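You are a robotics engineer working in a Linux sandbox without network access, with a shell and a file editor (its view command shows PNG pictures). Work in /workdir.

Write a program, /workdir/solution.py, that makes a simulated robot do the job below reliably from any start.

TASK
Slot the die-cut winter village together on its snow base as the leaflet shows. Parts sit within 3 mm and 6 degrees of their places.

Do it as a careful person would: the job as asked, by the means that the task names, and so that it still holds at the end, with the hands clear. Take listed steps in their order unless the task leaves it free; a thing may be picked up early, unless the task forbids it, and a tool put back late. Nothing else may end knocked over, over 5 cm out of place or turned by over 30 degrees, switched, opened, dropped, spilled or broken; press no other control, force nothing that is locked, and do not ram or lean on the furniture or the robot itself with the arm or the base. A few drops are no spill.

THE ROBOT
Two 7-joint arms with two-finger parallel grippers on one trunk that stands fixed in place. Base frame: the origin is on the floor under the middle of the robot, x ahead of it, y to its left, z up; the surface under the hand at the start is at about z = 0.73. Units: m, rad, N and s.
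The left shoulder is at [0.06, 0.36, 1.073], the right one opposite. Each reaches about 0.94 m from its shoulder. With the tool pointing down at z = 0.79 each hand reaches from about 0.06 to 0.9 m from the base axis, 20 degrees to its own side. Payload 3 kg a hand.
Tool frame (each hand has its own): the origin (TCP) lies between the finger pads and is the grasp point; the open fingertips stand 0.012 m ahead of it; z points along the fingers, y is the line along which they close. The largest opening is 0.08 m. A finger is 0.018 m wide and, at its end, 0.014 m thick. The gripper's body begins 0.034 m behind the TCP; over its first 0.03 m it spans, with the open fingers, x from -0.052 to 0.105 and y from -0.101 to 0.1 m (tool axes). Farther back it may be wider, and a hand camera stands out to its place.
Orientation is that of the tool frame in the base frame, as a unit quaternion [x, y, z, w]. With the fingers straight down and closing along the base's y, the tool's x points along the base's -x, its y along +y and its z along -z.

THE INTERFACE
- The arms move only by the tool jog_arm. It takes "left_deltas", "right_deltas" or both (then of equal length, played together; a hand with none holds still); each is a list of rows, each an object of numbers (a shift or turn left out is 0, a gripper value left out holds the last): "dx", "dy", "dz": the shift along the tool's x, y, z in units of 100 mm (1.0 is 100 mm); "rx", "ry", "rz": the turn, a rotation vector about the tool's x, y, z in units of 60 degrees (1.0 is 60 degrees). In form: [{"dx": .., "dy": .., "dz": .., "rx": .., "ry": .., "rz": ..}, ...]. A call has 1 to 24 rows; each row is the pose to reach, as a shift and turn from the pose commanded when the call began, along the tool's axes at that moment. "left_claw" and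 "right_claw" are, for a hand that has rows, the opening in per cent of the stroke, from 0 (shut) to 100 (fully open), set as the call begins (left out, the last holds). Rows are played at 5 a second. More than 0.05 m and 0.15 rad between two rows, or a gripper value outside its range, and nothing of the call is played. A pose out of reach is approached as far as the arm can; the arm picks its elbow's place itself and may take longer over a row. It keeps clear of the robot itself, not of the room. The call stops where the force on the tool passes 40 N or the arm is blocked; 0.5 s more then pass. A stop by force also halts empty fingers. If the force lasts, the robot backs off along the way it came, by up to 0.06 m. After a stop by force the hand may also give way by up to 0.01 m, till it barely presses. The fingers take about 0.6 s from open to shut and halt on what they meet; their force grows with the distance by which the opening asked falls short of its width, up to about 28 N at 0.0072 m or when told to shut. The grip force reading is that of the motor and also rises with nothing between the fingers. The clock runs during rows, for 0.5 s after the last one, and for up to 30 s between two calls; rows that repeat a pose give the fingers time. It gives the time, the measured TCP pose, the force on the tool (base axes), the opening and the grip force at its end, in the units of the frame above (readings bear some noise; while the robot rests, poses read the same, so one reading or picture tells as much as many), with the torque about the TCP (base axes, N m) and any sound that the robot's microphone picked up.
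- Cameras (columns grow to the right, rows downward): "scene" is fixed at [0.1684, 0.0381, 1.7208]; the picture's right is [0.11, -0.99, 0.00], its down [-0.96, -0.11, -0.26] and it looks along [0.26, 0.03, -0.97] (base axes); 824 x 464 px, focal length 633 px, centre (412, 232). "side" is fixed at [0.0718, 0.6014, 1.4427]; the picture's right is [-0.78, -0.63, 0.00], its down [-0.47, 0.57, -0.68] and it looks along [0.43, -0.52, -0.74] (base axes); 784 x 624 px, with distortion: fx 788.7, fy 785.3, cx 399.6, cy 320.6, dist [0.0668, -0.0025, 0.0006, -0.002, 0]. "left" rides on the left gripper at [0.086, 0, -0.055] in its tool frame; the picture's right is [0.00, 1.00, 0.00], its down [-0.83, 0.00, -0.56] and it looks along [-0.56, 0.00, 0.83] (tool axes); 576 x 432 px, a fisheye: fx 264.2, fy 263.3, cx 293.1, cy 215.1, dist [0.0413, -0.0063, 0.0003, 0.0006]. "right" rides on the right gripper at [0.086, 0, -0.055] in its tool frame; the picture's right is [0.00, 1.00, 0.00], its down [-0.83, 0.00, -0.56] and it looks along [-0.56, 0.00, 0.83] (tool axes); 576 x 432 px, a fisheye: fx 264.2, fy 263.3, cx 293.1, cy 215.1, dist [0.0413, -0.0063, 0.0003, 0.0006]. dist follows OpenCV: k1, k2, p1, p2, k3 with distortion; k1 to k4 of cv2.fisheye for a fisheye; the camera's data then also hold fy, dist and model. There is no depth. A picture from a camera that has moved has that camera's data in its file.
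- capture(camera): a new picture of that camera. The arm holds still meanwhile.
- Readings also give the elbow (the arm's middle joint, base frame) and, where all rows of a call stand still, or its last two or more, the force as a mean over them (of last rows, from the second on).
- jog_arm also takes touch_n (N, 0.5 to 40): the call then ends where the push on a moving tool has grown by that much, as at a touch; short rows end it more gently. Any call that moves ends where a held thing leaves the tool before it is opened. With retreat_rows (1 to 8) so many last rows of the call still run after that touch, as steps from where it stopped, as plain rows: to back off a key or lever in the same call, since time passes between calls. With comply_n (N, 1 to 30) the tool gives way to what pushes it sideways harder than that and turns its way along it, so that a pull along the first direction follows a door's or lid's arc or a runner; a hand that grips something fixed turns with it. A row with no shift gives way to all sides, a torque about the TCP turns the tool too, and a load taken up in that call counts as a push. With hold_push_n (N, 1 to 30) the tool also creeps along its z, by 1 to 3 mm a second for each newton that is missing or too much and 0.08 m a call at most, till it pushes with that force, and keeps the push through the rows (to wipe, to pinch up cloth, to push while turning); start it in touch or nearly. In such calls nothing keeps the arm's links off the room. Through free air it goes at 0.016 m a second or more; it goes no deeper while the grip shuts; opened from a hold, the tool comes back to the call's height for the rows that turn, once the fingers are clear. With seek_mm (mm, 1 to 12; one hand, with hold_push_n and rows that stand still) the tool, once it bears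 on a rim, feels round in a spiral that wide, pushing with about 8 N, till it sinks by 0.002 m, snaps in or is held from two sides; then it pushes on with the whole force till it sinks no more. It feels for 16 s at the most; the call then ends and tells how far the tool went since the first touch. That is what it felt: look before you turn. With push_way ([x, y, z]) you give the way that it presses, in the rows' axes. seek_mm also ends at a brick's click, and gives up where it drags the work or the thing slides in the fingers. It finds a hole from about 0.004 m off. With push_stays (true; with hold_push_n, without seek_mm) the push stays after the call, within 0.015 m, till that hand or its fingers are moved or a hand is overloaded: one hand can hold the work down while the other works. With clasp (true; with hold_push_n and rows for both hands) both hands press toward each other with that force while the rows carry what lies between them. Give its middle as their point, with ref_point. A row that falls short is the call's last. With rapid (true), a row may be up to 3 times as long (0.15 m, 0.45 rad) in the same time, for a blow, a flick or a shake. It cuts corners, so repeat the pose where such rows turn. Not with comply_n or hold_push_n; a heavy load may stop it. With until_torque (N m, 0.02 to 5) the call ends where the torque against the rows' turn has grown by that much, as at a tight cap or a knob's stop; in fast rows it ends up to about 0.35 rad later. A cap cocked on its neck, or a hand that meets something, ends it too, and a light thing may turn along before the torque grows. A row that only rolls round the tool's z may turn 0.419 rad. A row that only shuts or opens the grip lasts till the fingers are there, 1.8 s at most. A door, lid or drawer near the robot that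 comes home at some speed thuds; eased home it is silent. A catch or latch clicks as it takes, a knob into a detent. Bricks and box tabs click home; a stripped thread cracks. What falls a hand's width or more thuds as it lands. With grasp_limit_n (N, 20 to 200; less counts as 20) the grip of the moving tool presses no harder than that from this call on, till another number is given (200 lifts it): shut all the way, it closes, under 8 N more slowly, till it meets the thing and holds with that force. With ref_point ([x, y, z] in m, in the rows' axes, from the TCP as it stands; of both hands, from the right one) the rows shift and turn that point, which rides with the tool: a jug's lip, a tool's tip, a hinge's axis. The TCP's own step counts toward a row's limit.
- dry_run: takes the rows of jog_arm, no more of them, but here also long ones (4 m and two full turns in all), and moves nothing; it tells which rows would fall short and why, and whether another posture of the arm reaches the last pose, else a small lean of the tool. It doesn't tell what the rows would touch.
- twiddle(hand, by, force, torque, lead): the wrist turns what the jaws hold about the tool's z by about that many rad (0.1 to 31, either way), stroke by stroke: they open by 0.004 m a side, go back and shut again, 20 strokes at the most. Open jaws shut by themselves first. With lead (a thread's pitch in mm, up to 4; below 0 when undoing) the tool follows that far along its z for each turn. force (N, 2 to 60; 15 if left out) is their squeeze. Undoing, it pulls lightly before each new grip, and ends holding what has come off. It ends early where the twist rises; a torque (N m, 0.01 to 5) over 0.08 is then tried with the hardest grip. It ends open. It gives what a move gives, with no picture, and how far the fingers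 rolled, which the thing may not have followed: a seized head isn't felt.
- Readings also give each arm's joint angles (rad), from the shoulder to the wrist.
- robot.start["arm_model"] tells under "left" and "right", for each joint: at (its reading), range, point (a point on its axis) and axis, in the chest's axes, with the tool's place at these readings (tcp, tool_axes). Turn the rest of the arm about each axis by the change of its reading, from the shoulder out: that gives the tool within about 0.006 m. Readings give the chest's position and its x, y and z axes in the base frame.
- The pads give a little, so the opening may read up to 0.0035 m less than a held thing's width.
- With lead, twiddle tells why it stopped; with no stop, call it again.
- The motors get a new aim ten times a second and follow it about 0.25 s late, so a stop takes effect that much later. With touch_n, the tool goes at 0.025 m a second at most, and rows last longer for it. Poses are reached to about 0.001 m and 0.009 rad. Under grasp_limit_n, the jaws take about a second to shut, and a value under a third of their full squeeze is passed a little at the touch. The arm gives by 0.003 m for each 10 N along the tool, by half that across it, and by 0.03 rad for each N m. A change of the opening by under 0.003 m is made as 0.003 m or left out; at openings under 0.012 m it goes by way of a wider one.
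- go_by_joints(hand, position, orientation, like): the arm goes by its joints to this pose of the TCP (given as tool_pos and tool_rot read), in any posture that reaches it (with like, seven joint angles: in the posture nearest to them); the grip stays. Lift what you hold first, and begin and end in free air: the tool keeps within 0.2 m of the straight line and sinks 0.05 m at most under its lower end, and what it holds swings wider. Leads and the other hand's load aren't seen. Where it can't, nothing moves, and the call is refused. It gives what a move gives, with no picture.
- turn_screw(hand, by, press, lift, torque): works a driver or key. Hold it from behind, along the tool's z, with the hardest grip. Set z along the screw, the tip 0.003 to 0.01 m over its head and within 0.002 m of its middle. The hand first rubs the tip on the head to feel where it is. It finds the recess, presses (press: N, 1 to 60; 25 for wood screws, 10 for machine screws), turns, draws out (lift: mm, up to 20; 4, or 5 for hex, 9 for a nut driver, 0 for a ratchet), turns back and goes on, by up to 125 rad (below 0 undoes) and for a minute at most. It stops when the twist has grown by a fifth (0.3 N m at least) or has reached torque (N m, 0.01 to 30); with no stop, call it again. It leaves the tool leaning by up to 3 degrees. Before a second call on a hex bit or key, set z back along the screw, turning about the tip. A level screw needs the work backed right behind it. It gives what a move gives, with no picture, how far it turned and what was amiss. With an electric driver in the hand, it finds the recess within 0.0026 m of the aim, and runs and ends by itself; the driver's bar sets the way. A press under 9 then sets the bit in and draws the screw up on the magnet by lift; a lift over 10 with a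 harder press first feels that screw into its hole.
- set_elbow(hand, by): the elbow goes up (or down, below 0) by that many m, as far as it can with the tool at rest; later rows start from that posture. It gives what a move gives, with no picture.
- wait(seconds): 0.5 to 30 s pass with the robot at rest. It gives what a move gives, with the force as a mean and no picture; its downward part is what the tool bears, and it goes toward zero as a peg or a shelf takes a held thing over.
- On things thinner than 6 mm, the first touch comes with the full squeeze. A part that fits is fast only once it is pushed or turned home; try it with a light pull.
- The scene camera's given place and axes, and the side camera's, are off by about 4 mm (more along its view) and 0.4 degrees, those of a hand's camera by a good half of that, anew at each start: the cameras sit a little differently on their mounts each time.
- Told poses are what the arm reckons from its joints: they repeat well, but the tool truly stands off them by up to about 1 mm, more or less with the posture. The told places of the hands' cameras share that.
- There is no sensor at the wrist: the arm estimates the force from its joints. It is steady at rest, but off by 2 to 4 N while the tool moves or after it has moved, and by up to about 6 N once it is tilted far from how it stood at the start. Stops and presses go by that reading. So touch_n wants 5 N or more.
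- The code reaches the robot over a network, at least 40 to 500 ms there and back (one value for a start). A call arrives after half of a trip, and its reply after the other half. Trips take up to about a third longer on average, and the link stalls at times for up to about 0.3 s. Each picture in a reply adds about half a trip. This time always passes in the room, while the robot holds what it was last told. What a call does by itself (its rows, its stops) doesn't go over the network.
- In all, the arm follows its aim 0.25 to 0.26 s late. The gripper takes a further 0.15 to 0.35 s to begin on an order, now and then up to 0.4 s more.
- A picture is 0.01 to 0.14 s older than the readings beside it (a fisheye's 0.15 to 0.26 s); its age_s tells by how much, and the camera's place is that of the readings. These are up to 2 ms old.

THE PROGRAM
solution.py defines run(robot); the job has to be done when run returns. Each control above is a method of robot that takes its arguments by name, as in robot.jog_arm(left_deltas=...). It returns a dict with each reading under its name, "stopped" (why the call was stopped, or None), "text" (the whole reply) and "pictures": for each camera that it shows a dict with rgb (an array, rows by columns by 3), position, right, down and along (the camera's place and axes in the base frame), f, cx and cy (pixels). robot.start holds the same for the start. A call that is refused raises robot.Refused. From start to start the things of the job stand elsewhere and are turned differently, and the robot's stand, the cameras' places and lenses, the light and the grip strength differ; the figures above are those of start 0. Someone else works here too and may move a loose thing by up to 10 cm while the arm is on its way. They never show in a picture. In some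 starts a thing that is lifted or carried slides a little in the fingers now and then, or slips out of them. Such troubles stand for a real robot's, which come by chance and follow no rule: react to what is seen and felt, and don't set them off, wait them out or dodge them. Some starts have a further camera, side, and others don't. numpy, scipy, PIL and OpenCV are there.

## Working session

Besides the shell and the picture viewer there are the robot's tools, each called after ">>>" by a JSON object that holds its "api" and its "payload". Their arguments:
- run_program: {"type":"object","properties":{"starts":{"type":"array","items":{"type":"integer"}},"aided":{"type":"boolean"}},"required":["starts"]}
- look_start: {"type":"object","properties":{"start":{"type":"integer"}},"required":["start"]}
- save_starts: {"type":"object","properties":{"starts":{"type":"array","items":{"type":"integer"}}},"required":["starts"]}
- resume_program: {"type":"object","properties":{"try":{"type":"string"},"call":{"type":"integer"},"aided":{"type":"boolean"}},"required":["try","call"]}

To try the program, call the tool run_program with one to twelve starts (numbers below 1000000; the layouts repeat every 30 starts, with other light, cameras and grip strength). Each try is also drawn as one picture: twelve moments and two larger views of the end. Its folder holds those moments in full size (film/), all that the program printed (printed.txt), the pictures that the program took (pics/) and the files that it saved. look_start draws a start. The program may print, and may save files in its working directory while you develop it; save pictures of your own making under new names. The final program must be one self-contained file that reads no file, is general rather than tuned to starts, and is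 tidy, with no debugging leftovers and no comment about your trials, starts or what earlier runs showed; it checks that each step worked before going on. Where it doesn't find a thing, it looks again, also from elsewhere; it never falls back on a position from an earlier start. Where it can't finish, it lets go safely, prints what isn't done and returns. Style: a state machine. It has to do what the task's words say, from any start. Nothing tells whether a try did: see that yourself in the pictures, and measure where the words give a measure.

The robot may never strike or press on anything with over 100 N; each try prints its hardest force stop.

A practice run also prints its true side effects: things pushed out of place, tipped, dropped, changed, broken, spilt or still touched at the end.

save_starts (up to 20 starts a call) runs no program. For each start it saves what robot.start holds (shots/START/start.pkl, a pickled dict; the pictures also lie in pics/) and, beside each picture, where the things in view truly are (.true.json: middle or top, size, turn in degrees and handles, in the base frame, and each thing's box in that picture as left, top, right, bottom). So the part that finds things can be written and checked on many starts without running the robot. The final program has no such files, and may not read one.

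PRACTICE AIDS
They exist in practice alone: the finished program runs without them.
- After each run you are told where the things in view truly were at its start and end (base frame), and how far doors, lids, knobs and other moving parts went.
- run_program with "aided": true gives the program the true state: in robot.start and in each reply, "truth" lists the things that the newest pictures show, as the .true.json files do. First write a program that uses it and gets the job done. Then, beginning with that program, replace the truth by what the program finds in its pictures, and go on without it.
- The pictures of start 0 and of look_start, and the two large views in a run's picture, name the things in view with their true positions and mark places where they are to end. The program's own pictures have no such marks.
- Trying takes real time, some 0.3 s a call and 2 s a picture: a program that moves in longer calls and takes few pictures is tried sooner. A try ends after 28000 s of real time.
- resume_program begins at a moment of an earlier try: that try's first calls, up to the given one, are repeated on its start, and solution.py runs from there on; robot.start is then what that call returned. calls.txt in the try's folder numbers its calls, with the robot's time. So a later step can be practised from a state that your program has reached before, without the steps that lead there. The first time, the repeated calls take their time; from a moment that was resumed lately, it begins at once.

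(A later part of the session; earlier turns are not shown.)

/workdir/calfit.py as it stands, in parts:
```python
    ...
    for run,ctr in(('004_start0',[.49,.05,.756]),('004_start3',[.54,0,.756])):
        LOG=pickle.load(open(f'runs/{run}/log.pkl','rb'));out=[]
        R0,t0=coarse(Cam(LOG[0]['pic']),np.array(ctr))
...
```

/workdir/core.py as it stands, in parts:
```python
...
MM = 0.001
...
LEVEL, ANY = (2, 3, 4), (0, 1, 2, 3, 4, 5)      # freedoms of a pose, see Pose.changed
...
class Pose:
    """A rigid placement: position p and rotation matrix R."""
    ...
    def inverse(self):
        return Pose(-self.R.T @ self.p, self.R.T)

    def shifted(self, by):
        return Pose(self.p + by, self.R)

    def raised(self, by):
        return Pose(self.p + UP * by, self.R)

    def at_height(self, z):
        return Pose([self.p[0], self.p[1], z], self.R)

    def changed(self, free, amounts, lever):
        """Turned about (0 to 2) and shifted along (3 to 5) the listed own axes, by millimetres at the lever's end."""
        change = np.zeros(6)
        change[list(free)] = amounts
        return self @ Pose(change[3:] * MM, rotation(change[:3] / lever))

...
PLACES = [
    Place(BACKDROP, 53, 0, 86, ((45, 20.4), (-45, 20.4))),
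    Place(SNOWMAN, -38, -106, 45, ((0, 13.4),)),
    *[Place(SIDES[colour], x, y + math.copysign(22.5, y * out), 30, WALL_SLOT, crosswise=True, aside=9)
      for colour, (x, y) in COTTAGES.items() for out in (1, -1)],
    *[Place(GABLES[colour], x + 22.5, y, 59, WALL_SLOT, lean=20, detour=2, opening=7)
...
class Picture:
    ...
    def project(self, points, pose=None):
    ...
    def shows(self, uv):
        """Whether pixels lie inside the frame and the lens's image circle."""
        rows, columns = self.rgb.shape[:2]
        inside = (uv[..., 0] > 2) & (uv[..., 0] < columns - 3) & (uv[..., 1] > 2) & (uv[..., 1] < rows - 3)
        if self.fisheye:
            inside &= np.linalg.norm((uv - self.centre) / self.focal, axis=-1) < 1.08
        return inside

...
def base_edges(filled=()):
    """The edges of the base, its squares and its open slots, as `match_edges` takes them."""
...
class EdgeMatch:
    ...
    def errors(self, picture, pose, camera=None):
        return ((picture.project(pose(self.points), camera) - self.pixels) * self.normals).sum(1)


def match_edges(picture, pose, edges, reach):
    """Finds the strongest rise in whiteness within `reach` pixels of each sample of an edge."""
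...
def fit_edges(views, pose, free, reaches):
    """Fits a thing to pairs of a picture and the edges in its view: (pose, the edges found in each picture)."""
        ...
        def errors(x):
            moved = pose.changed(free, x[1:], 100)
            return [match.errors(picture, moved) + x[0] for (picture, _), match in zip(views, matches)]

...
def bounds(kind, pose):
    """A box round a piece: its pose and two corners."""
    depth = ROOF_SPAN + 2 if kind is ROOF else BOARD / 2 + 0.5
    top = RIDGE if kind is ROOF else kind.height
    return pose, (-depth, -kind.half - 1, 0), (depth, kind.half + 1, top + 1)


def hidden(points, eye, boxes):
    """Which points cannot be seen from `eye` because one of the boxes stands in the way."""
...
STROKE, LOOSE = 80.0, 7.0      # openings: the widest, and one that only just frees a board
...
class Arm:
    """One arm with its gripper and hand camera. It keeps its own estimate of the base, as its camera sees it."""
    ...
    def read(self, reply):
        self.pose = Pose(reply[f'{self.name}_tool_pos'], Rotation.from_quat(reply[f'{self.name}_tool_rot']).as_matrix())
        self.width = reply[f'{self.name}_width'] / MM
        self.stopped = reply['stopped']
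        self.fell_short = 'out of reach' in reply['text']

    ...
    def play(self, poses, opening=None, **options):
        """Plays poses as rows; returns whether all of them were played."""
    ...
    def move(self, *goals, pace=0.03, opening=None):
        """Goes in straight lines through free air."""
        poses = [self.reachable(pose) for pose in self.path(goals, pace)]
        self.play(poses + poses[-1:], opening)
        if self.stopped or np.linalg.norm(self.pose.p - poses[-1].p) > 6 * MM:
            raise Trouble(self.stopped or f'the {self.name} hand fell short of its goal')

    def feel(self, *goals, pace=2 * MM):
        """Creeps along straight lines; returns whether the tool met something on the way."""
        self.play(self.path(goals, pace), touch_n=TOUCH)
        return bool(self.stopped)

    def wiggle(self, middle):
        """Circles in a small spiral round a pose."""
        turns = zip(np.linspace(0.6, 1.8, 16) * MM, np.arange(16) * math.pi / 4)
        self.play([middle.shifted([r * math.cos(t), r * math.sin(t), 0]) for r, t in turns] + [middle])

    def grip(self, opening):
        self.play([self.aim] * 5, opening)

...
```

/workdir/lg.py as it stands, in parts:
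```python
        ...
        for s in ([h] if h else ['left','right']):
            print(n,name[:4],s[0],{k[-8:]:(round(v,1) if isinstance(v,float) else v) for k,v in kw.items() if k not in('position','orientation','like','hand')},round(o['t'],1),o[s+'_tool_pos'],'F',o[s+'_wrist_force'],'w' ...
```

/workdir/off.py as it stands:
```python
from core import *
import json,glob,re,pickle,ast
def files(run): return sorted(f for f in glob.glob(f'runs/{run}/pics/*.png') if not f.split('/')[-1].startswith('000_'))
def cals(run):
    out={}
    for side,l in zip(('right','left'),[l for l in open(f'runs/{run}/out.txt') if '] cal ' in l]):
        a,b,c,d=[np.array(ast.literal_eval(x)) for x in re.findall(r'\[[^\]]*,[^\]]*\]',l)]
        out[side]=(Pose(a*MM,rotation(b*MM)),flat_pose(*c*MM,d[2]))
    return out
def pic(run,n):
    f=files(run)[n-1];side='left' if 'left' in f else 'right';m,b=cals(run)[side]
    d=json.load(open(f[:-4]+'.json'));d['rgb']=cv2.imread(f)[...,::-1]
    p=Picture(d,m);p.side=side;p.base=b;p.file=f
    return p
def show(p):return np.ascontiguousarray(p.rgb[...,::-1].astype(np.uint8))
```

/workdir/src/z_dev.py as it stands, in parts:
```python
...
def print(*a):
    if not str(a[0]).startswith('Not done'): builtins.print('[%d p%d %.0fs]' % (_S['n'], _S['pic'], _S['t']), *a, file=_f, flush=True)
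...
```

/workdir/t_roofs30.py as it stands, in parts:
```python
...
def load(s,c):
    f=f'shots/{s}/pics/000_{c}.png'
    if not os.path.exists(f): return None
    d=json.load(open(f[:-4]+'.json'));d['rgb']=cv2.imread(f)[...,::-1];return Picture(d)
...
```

>>> {"api": "resume_program", "payload": {"try": "016_start36", "call": 408}}

```text
start 36: the program ran to its end; ended at 1013 s after 35 calls; force stops 0; side effects: wv fir top is still touched; picture: runs/017_start36/film.png
truly, at the start (base frame, m): night sky backdrop middle [0.61, 0.317, 0.798], turned -90.0 degrees; red cottage side middle [0.4, 0.36, 0.768], turned -90.0 degrees; red cottage gable middle [0.47, 0.274, 0.78], turned -90.0 degrees; red cottage side middle [0.4, -0.272, 0.768], turned -90.0 degrees; red cottage gable middle [0.61, -0.25, 0.78], turned -90.0 degrees; blue cottage side middle [0.4, 0.274, 0.768], turned -90.0 degrees; blue cottage gable middle [0.54, 0.36, 0.78], turned -90.0 degrees; blue cottage side middle [0.4, -0.142, 0.768], turned -90.0 degrees; blue cottage gable middle [0.47, -0.164, 0.78], turned -90.0 degrees; green forked fir half middle [0.47, 0.36, 0.78], turned -90.0 degrees; teal starred fir half middle [0.54, 0.274, 0.786], turned -90.0 degrees; green forked fir half middle [0.54, -0.164, 0.78], turned -90.0 degrees; teal starred fir half middle [0.61, -0.164, 0.786], turned -90.0 degrees; green forked fir half middle [0.47, -0.25, 0.78], turned -90.0 degrees; teal starred fir half middle [0.54, -0.25, 0.786], turned -90.0 degrees; board snowman middle [0.4, -0.207, 0.776], turned -90.0 degrees
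truly, at the end (base frame, m): night sky backdrop middle [0.591, 0.056, 0.8], turned -90.0 degrees; red cottage side middle [0.54, 0.126, 0.77], turned 0.0 degrees; red cottage gable middle [0.562, 0.104, 0.782], turned -90.0 degrees; red cottage side middle [0.539, 0.081, 0.77], turned -180.0 degrees; red cottage gable middle [0.517, 0.104, 0.782], turned -90.0 degrees; blue cottage side middle [0.539, 0.03, 0.77], turned 0.0 degrees; blue cottage gable middle [0.517, 0.008, 0.782], turned -90.0 degrees; blue cottage side middle [0.539, -0.015, 0.77], turned 180.0 degrees; blue cottage gable middle [0.561, 0.008, 0.782], turned -90.0 degrees; green forked fir half middle [0.561, 0.168, 0.782], turned -90.0 degrees; teal starred fir half middle [0.561, 0.168, 0.797], turned 0.0 degrees; green forked fir half middle [0.561, -0.056, 0.782], turned -90.0 degrees; teal starred fir half middle [0.561, -0.056, 0.797], turned 179.0 degrees; green forked fir half middle [0.503, 0.164, 0.781], turned -90.0 degrees; teal starred fir half middle [0.505, 0.167, 0.822], turned 179.0 degrees; board snowman middle [0.497, -0.051, 0.778], turned -90.0 degrees
```

```bash
cd /workdir; cut -c1-420 runs/017_start36/out.txt; python - <<'E'
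import pickle
L=pickle.load(open('runs/016_start36/log.pkl','rb'))
for n,name,kw,o in L:
    if name=='capture' and 360<n<410:
        print(n,[(t['name'][:7],t['middle']) for t in o['truth'] if 'fork' in t['name'] and t['middle'][0]<0.52])
E
```

```text
top [0.5019 0.1652 0.8926]
0 0 10.1 [2.8, -2.3, 1.1] 726.9 [-1.9, 2.6, 2.0] stopped in row 2 (right hand): it sank and bears again, or is held from two sides; the commanded pose is now the measured one
1.2 0 10.0 [0.9, 1.8, 5.4] 754.5 [-0.1, 0.5, 2.1] chest axes: [[1.0, 0.0, 0.0001], [0.0, 1.0, 0.0001], [-0.0001, -0.0001, 1.0]] [2.7, -0.2, 1.1] 772.1 [-0.8, 0.9, 5.9] chest axes: [[1.0, 0.0, 0.0001], [0.0, 1.0, 0.0], [-0.0001, 0.0, 1.0]]
-1.2 0 30.2 [0.3, -2.9, 29.6] 796.6 [1.5, 3.0, 10.0] chest axes: [[1.0, 0.0, 0.0001], [0.0, 1.0, 0.0001], [-0.0001, -0.0001, 1.0]] [-0.4, -5.2, 29.8] 813.5 [1.3, 5.8, 7.7] chest axes: [[1.0, 0.0, 0.0001], [0.0, 1.0, 0.0], [-0.0001, 0.0, 1.0]] [-1.8, -4.1, 28.1] 830.3 [0.7, 1.9, 6.1] chest axes: [[1.0, 0.0, 0.0001], [0.0, 1.0, 0.0], [-0.0001, 0.0, 1.0]]
0 1.0 30.4 [-0.5, -3.5, 29.8] 853.8 [0.5, 5.5, 6.9] chest axes: [[1.0, 0.0, 0.0001], [0.0, 1.0, 0.0], [-0.0001, 0.0, 1.0]] [1.0, -4.5, 30.0] 870.7 [-1.1, 4.3, 6.6] chest axes: [[1.0, 0.0, 0.0001], [0.0, 1.0, 0.0], [-0.0001, 0.0, 1.0]] [3.0, -3.1, 29.7] 887.5 [-0.6, 0.4, 9.7] chest axes: [[1.0, 0.0, 0.0002], [0.0, 1.0, 0.0001], [-0.0002, -0.0001, 1.0]]
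0 -1.0 30.2 [0.4, -2.3, 29.7] 910.9 [-1.1, 5.1, 7.5] chest axes: [[1.0, 0.0, 0.0001], [0.0, 1.0, 0.0], [-0.0001, 0.0, 1.0]] [2.4, -1.5, 30.0] 927.7 [-2.7, 1.1, 8.8] chest axes: [[1.0, 0.0, 0.0002], [0.0, 1.0, 0.0001], [-0.0002, -0.0001, 1.0]] [4.9, -1.7, 29.8] 944.5 [-0.4, 3.5, 8.4] chest axes: [[1.0, 0.0, 0.0001], [0.0, 1.0, 0.0], [-0.0001, 0.0, 1.0]]
0 0 0.2
2 0 0.4
-2 0 55.2 [2.7, 3.1, 25.6] 978.3 [0.0, 1.1, 2.2] stopped in row 2 (right hand): it sank and bears again, or is held from two sides; the commanded pose is now the measured one [5.1, 2.5, 25.3] 995.6 [-0.6, 3.5, 8.0] chest axes: [[1.0, 0.0, 0.0002], [0.0, 1.0, 0.0001], [-0.0002, -0.0001, 1.0]] [6.9, 2.0, 25.3] 1012.4 [-1.2, 3.4, 9.6] chest axes: [[1.0, 0.0, 0.0001], [0.0, 1.0, 0.0], [-0.0001, 0.0, 1.0]]Traceback (most recent call last):
  File "<stdin>", line 5, in <module>
KeyError: 'middle'
```

```bash
cd /workdir; python - <<'E'
import glob,re,numpy as np
rows={}
for d in sorted(glob.glob('runs/01[56]_*')):
    L=open(d+'/out.txt').read().split('\n');name=None;k=0
    for l in L:
        m=re.search(r'locate (.*?) (left|right)',l)
        if m: name=m.group(1)+' '+m.group(2)[0];k=0
        m=re.search(r'track True \[([-\d.]+), ([-\d.]+)\] ([-\d.]+) \[\((\d+)',l)
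        if m and name and k<2:
            rows.setdefault((name,k),[]).append([float(x) for x in m.groups()]);k+=1
for (n,k),v in rows.items():
    if k==0:
        v=np.array(v);w=np.array(rows.get((n,1),[[0]*4]));print(f'{n:36}',len(v),'mean',v.mean(0).round(1),'sd',v.std(0)[:3].round(2),'| insp',w.mean(0).round(1),w.std(0)[:3].round(2))
E
python - <<'E'
from off import *
import os
os.chdir('/workdir')
p=pic('016_start36',70);im=cv2.resize(show(p),None,fx=1.6,fy=1.6,interpolation=cv2.INTER_CUBIC)
e=base_edges(PLACES[:-1]);base,(m,)=fit_edges([(p,e)],p.base,LEVEL,(4,2));print((p.base.inverse()@base).p*1000,base.yaw-p.base.yaw)
for uv in p.project(p.base(e[:,0])): cv2.circle(im,tuple(((uv+.5)*1.6).astype(int)),0,(0,0,255),-1)
cv2.imwrite('v/a.png',im)
E
```

```text
backdrop at (53, 0) l                11 mean [ 0.000e+00 -0.000e+00 -1.000e-01  5.378e+02] sd [0.12 0.19 0.04] | insp [-2.000e-01  1.000e-01  0.000e+00  4.629e+02] [0.31 0.35 0.05]
snowman at (-38, -106) r             10 mean [ -0.   -0.4   0.  166. ] sd [0.29 0.38 0.07] | insp [ 1.000e-01  1.000e-01 -1.000e-01  4.502e+02] [0.33 0.24 0.1 ]
red side at (4, 70.5) l              9 mean [-0.000e+00  0.000e+00  1.000e-01  4.451e+02] sd [0.34 0.29 0.06] | insp [  0.    0.    0.  442.7] [0.3  0.31 0.05]
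red side at (4, 25.5) r              9 mean [-2.000e-01  2.000e-01  2.000e-01  4.489e+02] sd [0.58 0.54 0.05] | insp [ 1.000e-01 -2.000e-01  0.000e+00  4.602e+02] [0.41 0.58 0.05]
blue side at (4, -70.5) r            9 mean [-2.000e-01  3.000e-01 -0.000e+00  2.979e+02] sd [0.37 0.54 0.04] | insp [ 1.000e-01 -4.000e-01 -0.000e+00  2.847e+02] [0.27 0.73 0.06]
blue side at (4, -25.5) l            9 mean [-2.000e-01  2.000e-01 -0.000e+00  3.357e+02] sd [0.42 0.37 0.05] | insp [ 0.000e+00 -2.000e-01 -0.000e+00  4.249e+02] [0.53 0.29 0.05]
red gable at (26.5, 48) l            9 mean [ 0.000e+00 -1.000e-01 -1.000e-01  2.058e+02] sd [0.29 0.3  0.06] | insp [-0.000e+00 -1.000e-01  1.000e-01  2.943e+02] [0.5  0.2  0.07]
blue gable at (26.5, -48) r          9 mean [-1.000e-01  1.000e-01 -1.000e-01  1.778e+02] sd [0.47 0.68 0.12] | insp [1.000e-01 4.000e-01 0.000e+00 2.644e+02] [0.43 0.5  0.13]
red gable at (-18.5, 48) r           9 mean [ -0.   -0.3  -0.  224.4] sd [0.32 0.37 0.06] | insp [ -0.2   0.   -0.  175.3] [0.2  0.66 0.06]
blue gable at (-18.5, -48) l         9 mean [  0.   -0.2   0.  190.8] sd [0.6  0.38 0.07] | insp [-1.000e-01  4.000e-01 -0.000e+00  1.257e+02] [0.21 0.23 0.05]
roof at (4, 48) r                    8 mean [ 2.00e-01 -0.00e+00  1.00e-01  2.24e+02] sd [0.25 0.38 0.03] | insp [ 0.000e+00 -1.000e-01 -0.000e+00  2.664e+02] [0.25 0.23 0.03]
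roof at (4, -48) l                   4 mean [ 0.000e+00 -1.000e-01  0.000e+00  1.862e+02] sd [0.02 0.37 0.08] | insp [ 0.000e+00 -1.000e-01  0.000e+00  2.018e+02] [0.18 0.17 0.03]
forked fir half at (26, 112) l       9 mean [ 1.000e-01  1.000e-01 -0.000e+00  1.352e+02] sd [0.31 0.24 0.07] | insp [-0.0e+00  1.0e-01 -0.0e+00  1.6e+02] [0.21 0.34 0.06]
forked fir half at (26, -112) r      9 mean [-0.1  0.1  0.  97.4] sd [0.44 0.52 0.08] | insp [ 1.000e-01  1.000e-01 -0.000e+00  1.439e+02] [0.38 0.48 0.07]
forked fir half at (-34, 108) r      9 mean [-0.3  0.3  0.  80.7] sd [0.49 0.44 0.09] | insp [-0.  -0.   0.  66.1] [0.35 0.55 0.07]
starred fir half at (26, 112) l      9 mean [-2.000e-01  1.000e-01  1.000e-01  1.588e+02] sd [0.3  0.31 0.05] | insp [ 0.4  0.  -0.  86.8] [0.41 0.25 0.04]
starred fir half at (26, -112) r     9 mean [  0.5  -0.2  -0.  155.6] sd [1.3  0.96 0.19] | insp [-0.3 -0.2 -0.  85.9] [0.62 0.37 0.19]
starred fir half at (-34, 108) r     9 mean [-1.000e-01  2.000e-01  0.000e+00  1.558e+02] sd [0.8  0.4  0.05] | insp [  0.   -0.   -0.  132.9] [0.25 0.46 0.07]
roof at (4, -48) r                   5 mean [ -0.   -0.   -0.  186.4] sd [0.23 0.35 0.03] | insp [1.000e-01 0.000e+00 0.000e+00 1.998e+02] [0.21 0.11 0.05]
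red side at (4, 70.5) r              1 mean [-1.00e+00  5.00e-01  2.00e-01  4.48e+02] sd [0. 0. 0.] | insp [  1.    0.7   0.  528. ] [0. 0. 0.]
roof at (4, 48) l                    2 mean [ 1.00e-01 -0.00e+00  1.00e-01  2.25e+02] sd [0.16 0.05 0.07] | insp [ 1.000e-01 -4.000e-01  0.000e+00  2.675e+02] [0.28 0.03 0.  ]
[-1.43389118  0.35201801  0.        ] 0.03208850398377386
```

View /workdir/v/a.png

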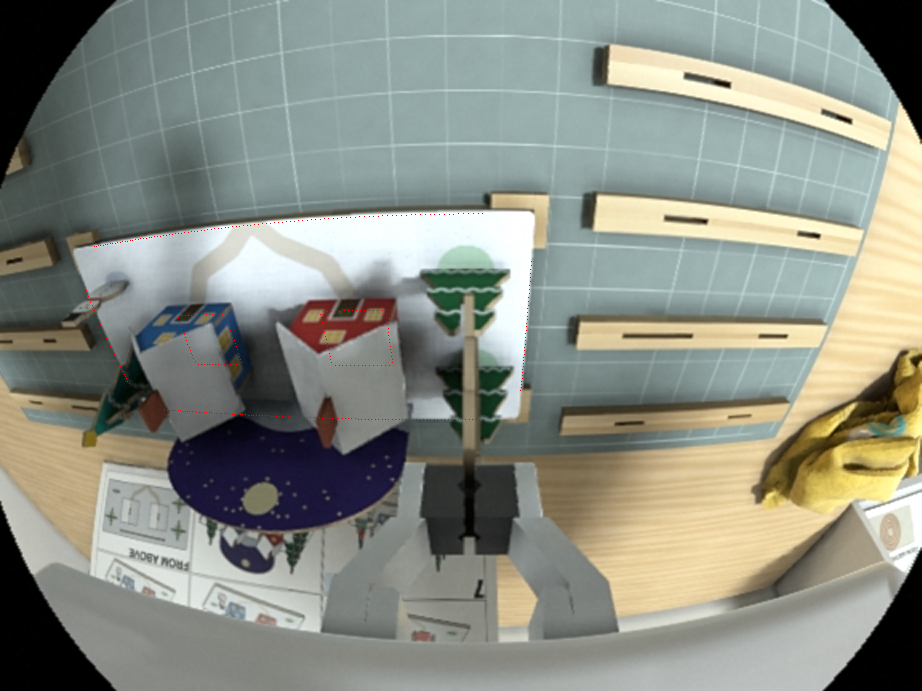

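```bash
cd /workdir; cat > t_track.py <<'E'
from off import *
import sys
def cases(run):
    L=open(f'runs/{run}/out.txt').read().split('\n');place=None;done=[];log=pickle.load(open(f'runs/{run}/log.pkl','rb'));k=0
    for l in L:
        m=re.search(r'locate (.*?) (left|right)',l)
        if m: place=next(p for p in PLACES if str(p)==m.group(1));k=0
        m=re.search(r'\[(\d+) p(\d+) .*track True',l)
        if m and k<2:
            if k==1 and place not in done: done.append(place)
            n=int(m.group(1));o=[x for x in log if x[0]<n and x[1]!='capture'][-1][3]
            yield int(m.group(2)),place,list(done),k,o;k+=1
def fit(p,base,edges,free,bias,zw):
    pose=base
    for reach in (4,2):
        m=match_edges(p,pose,edges,reach)
        def err(x):
            q=pose.changed(free,x[1:],100)
            return np.concatenate([m.errors(p,q)+(x[0] if bias is None else bias),x[:1],x[1:]*.02,[(q.p[2]-base.p[2])*1000*zw]*4])
        f=least_squares(err,np.zeros(len(free)+1),loss='cauchy',f_scale=reach/6);pose=pose.changed(free,f.x[1:],100)
    return pose,f.x[0]
res={}
for run in ['015_start0','015_start5','015_start10','016_start36','016_start39','016_start41','016_start42','016_start43','016_start45']:
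    C=[]
    for n,place,done,k,o in cases(run):
        p=pic(run,n);s=p.side;tool=Pose(o[s+'_tool_pos'],Rotation.from_quat(o[s+'_tool_rot']).as_matrix());w=o[s+'_width']*1000
        boxes=[(tool,(-12,w/2-2,-40),(12,w/2+27,14)),(tool,(-12,-w/2-27,-40),(12,2-w/2,14)),(tool,(-60,-105,-120),(34,105,-31))]+[bounds(d.kind,p.base@d.pose) for d in done]
        if k==0: boxes.append(bounds(place.kind,(p.base@place.pose).raised((place.entry+6-8.5)*MM)))
        e=base_edges(done);pts=p.base(e[:,0]);e=e[p.shows(p.project(pts))&~hidden(pts,p.pose.p,boxes)]
        C.append((p,place,k,e))
    bias={}
    for s in('left','right'):
        bias[s]=np.median([fit(p,p.base,e,LEVEL,None,0)[1] for p,pl,k,e in C[:12] if p.side==s])
    print(run,{k:round(v,2) for k,v in bias.items()},end=' ')
    for name,(free,b,zw,rad) in dict(old=(LEVEL,0,0,1),fixb=(LEVEL,1,0,1),fixb_z=((2,3,4,5),1,.5,1),near=((3,4),1,0,.12),nearyaw=(LEVEL,1,0,.15)).items():
        out=[]
        for p,pl,k,e in C:
            ee=e[np.linalg.norm(e[:,0]-pl.pose.p*(1,1,0),axis=1)<rad]
            q,_=fit(p,p.base,ee,free,bias[p.side] if b else None,zw)
            out.append((p.side,PLACES.index(pl),k,(p.base.inverse()(q(pl.pose.p))-pl.pose.p)[:2]*1000))
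        for s in('left','right'):
            mean=np.mean([o[3] for o in out if o[0]==s],0)
            for o in out:
                if o[0]==s: res.setdefault(name,[]).append((o[1],o[2],*(o[3]-mean)))
print()
for name,v in res.items():
    v=np.array(v);print(name,*[f'{g}:{np.sqrt((v[sel,2:]**2).mean(0)).round(2)} max{np.abs(v[sel,2:]).max():.1f}' for g,sel in (('side',(v[:,1]==0)&(v[:,0]>1)&(v[:,0]<6)),('gab',(v[:,1]==0)&(v[:,0]>5)&(v[:,0]<10)),('fork',(v[:,1]==0)&(v[:,0]>11)&(v[:,0]<15)),('star',(v[:,1]==0)&(v[:,0]>14)),('insp',v[:,1]==1))])
E
time python t_track.py
```

```text
015_start0 {'left': np.float64(-0.17), 'right': np.float64(-0.54)} 015_start5 {'left': np.float64(-0.11), 'right': np.float64(-0.09)} 015_start10 {'left': np.float64(-0.09), 'right': np.float64(-0.15)} 016_start36 {'left': np.float64(-0.38), 'right': np.float64(-0.15)} 016_start39 {'left': np.float64(-0.06), 'right': np.float64(-0.08)} 016_start41 {'left': np.float64(-0.12), 'right': np.float64(-0.08)} 016_start42 {'left': np.float64(-0.19), 'right': np.float64(-0.19)} 016_start43 {'left': np.float64(-0.14), 'right': np.float64(-0.34)} 016_start45 {'left': np.float64(-0.13), 'right': np.float64(-0.27)} 
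old side:[0.3  0.29] max0.8 gab:[0.24 0.34] max0.8 fork:[0.33 0.34] max1.1 star:[0.57 0.38] max1.8 insp:[0.36 0.42] max1.8
fixb side:[0.3  0.28] max0.7 gab:[0.23 0.31] max0.6 fork:[0.31 0.26] max1.1 star:[0.44 0.3 ] max1.4 insp:[0.35 0.41] max1.7
fixb_z side:[0.29 0.27] max0.7 gab:[0.23 0.3 ] max0.8 fork:[0.31 0.29] max1.1 star:[0.42 0.32] max1.4 insp:[0.34 0.39] max1.5
near side:[0.3  0.28] max0.7 gab:[0.22 0.29] max0.5 fork:[0.28 0.27] max1.0 star:[0.45 0.31] max1.6 insp:[0.34 0.4 ] max1.7
nearyaw side:[0.3  0.28] max0.8 gab:[0.24 0.3 ] max0.6 fork:[0.31 0.26] max1.1 star:[0.44 0.3 ] max1.3 insp:[0.35 0.41] max1.7
real	0m51.066s
user	0m50.493s
sys	0m0.359s
```

```bash
cd /workdir; cat > x_seek.py <<'E'


def run(robot):
    f = open('out.txt', 'w')
    arm = Arm(robot, 'right')
    def say(*a): print(*a, file=f, flush=True)
    seat = arm.pose.raised(-0.062)
    def height():
        t = robot.capture(camera='right')['truth']
        t = min((x for x in t if 'starred' in x['name']), key=lambda x: np.linalg.norm(np.array(x['middle'])[:2] - seat.p[:2]))
        return round((t['middle'][2] - 0.797) * 1000)
    def h(): return round((arm.pose.p[2] - seat.p[2]) / MM, 1)
    first_time = True
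    for dx, dy in ((-2, -.3), (2, 0), (-2, 0), (0, 1.2), (0, -1.2), (-1.5, 1), (1.5, -1), (-3, 0), (3, 0), (-2.5, -1), (1.5, 1)):
        g = seat.shifted([dx * MM, dy * MM, 0])
        if not first_time: arm.move(seat.raised(0.024), pace=4 * MM)
        first_time = False
        arm.move(g.at_height(arm.aim.p[2]))
        arm.feel(g.raised(-2.5 * MM))
        out = [h()]
        for k in range(2):
            if h() < 2.5: break
            arm.play([arm.aim.at_height(arm.pose.p[2])] * 2)
            arm.grip(LOOSE); out += ['open', height()]
            if out[-1] < 2: break
            arm.grip(0)
            arm.feel(g.raised(-2.5 * MM)); out += ['regrip', h()]
        arm.grip(LOOSE); out += ['end', height()]
        if out[-1] > 2:
            arm.wiggle(seat.at_height(arm.pose.p[2])); out += ['loose wiggle', height()]
        say(dx, dy, *out)
        arm.move(seat.raised(max(out[-1], 0) * MM), pace=3 * MM); arm.grip(0)
E
cat core.py x_seek.py > solution.py
```

```text
(no output)
```

>>> {"api": "resume_program", "payload": {"try": "016_start36", "call": 408, "aided": true}}

```text
start 36: the program crashed; ended at 721 s after 5 calls; force stops 0; side effects: none; picture: runs/018_start36/film.png
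truly, at the start (base frame, m): night sky backdrop middle [0.61, 0.317, 0.798], turned -90.0 degrees; red cottage side middle [0.4, 0.36, 0.768], turned -90.0 degrees; red cottage gable middle [0.47, 0.274, 0.78], turned -90.0 degrees; red cottage side middle [0.4, -0.272, 0.768], turned -90.0 degrees; red cottage gable middle [0.61, -0.25, 0.78], turned -90.0 degrees; blue cottage side middle [0.4, 0.274, 0.768], turned -90.0 degrees; blue cottage gable middle [0.54, 0.36, 0.78], turned -90.0 degrees; blue cottage side middle [0.4, -0.142, 0.768], turned -90.0 degrees; blue cottage gable middle [0.47, -0.164, 0.78], turned -90.0 degrees; green forked fir half middle [0.47, 0.36, 0.78], turned -90.0 degrees; teal starred fir half middle [0.54, 0.274, 0.786], turned -90.0 degrees; green forked fir half middle [0.54, -0.164, 0.78], turned -90.0 degrees; teal starred fir half middle [0.61, -0.164, 0.786], turned -90.0 degrees; green forked fir half middle [0.47, -0.25, 0.78], turned -90.0 degrees; teal starred fir half middle [0.54, -0.25, 0.786], turned -90.0 degrees; board snowman middle [0.4, -0.207, 0.776], turned -90.0 degrees
truly, at the end (base frame, m): night sky backdrop middle [0.591, 0.056, 0.8], turned -90.0 degrees; red cottage side middle [0.539, 0.126, 0.77], turned 0.0 degrees; red cottage gable middle [0.561, 0.104, 0.782], turned -90.0 degrees; red cottage gable middle [0.516, 0.104, 0.782], turned -90.0 degrees; blue cottage side middle [0.539, 0.03, 0.77], turned 0.0 degrees; blue cottage gable middle [0.516, 0.008, 0.782], turned -90.0 degrees; blue cottage gable middle [0.561, 0.008, 0.782], turned -90.0 degrees; green forked fir half middle [0.56, 0.168, 0.782], turned -90.0 degrees; teal starred fir half middle [0.56, 0.168, 0.797], turned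 0.0 degrees; green forked fir half middle [0.561, -0.056, 0.782], turned -90.0 degrees; teal starred fir half middle [0.561, -0.056, 0.797], turned 179.0 degrees; green forked fir half middle [0.501, 0.164, 0.782], turned -90.0 degrees; teal starred fir half middle [0.5, 0.164, 0.797], turned 180.0 degrees; board snowman middle [0.497, -0.051, 0.778], turned -90.0 degrees; snowy cottage roof middle [0.539, 0.104, 0.809], turned 90.0 degrees; snowy cottage roof middle [0.539, 0.008, 0.809], turned 90.0 degrees
Traceback (most recent call last):
  File "solution.py", line 1227, in run
    arm.grip(LOOSE); out += ['end', height()]
                                    ~~~~~~^^
  File "solution.py", line 1209, in height
    t = min((x for x in t if 'starred' in x['name']), key=lambda x: np.linalg.norm(np.array(x['middle'])[:2] - seat.p[:2]))
  File "solution.py", line 1209, in <lambda>
    t = min((x for x in t if 'starred' in x['name']), key=lambda x: np.linalg.norm(np.array(x['middle'])[:2] - seat.p[:2]))
                                                                                            ~^^^^^^^^^^
KeyError: 'middle'
```

```bash
cd /workdir; cut -c1-200 runs/018_start36/out.txt
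```

```text
(no output)
```

```bash
cd /workdir; python - <<'E'
import pickle
L=pickle.load(open('runs/016_start36/log.pkl','rb'))
for n,name,kw,o in L:
    if name=='capture' and n==408: print([t for t in o['truth'] if 'starr' in t['name']][0]); print({t['name'] for t in o['truth']})
E
```

```text
{'name': 'teal starred fir half', 'centre': [0.56, 0.168, 0.797], 'size': [0.044, 0.003, 0.078], 'yaw': 0.0, 'tilt': 0, 'foot_top_z': [0.758, 0.836]}
{'blue cottage side', 'green forked fir half', 'blue cottage gable', 'night sky backdrop', 'teal starred fir half', 'red cottage gable', 'board snowman', 'red cottage side'}
```

```bash
cd /workdir; sed -i "s/\['middle'\]/['centre']/g" x_seek.py; cat core.py x_seek.py > solution.py
```

```text
(no output)
```

>>> {"api": "resume_program", "payload": {"try": "016_start36", "call": 408, "aided": true}}

```text
start 36: the program ran to its end; ended at 861 s after 98 calls; force stops 0; side effects: wv fir top is still touched; picture: runs/019_start36/film.png
truly, at the start (base frame, m): night sky backdrop middle [0.61, 0.317, 0.798], turned -90.0 degrees; red cottage side middle [0.4, 0.36, 0.768], turned -90.0 degrees; red cottage gable middle [0.47, 0.274, 0.78], turned -90.0 degrees; red cottage side middle [0.4, -0.272, 0.768], turned -90.0 degrees; red cottage gable middle [0.61, -0.25, 0.78], turned -90.0 degrees; blue cottage side middle [0.4, 0.274, 0.768], turned -90.0 degrees; blue cottage gable middle [0.54, 0.36, 0.78], turned -90.0 degrees; blue cottage side middle [0.4, -0.142, 0.768], turned -90.0 degrees; blue cottage gable middle [0.47, -0.164, 0.78], turned -90.0 degrees; green forked fir half middle [0.47, 0.36, 0.78], turned -90.0 degrees; teal starred fir half middle [0.54, 0.274, 0.786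], turned -90.0 degrees; green forked fir half middle [0.54, -0.164, 0.78], turned -90.0 degrees; teal starred fir half middle [0.61, -0.164, 0.786], turned -90.0 degrees; green forked fir half middle [0.47, -0.25, 0.78], turned -90.0 degrees; teal starred fir half middle [0.54, -0.25, 0.786], turned -90.0 degrees; board snowman middle [0.4, -0.207, 0.776], turned -90.0 degrees
truly, at the end (base frame, m): night sky backdrop middle [0.591, 0.056, 0.8], turned -90.0 degrees; red cottage side middle [0.539, 0.126, 0.77], turned 0.0 degrees; red cottage gable middle [0.561, 0.104, 0.782], turned -90.0 degrees; red cottage gable middle [0.516, 0.104, 0.782], turned -90.0 degrees; blue cottage side middle [0.539, 0.03, 0.77], turned 0.0 degrees; blue cottage gable middle [0.516, 0.008, 0.782], turned -90.0 degrees; blue cottage gable middle [0.561, 0.008, 0.782], turned -90.0 degrees; green forked fir half middle [0.561, 0.168, 0.782], turned -90.0 degrees; teal starred fir half middle [0.56, 0.168, 0.797], turned 0.0 degrees; green forked fir half middle [0.561, -0.056, 0.782], turned -90.0 degrees; teal starred fir half middle [0.561, -0.056, 0.797], turned 179.0 degrees; green forked fir half middle [0.501, 0.164, 0.782], turned -90.0 degrees; teal starred fir half middle [0.501, 0.164, 0.797], turned 180.0 degrees; board snowman middle [0.497, -0.051, 0.778], turned -90.0 degrees; snowy cottage roof middle [0.539, 0.104, 0.809], turned 90.0 degrees; snowy cottage roof middle [0.539, 0.008, 0.809], turned 90.0 degrees
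```

```bash
cd /workdir; cut -c1-200 runs/019_start36/out.txt
```

```text
-2 -0.3 0.1 end 0
2 0 10.0 open 0 end 0
-2 0 10.0 open 0 end 0
0 1.2 0.2 end 0
0 -1.2 0.0 end 0
-1.5 1 0.3 end 0
1.5 -1 7.7 open 0 end 0
-3 0 10.2 open 0 end 0
3 0 9.1 open 0 end 0
-2.5 -1 9.5 open 0 end 0
1.5 1 10.0 open 0 end 0
```

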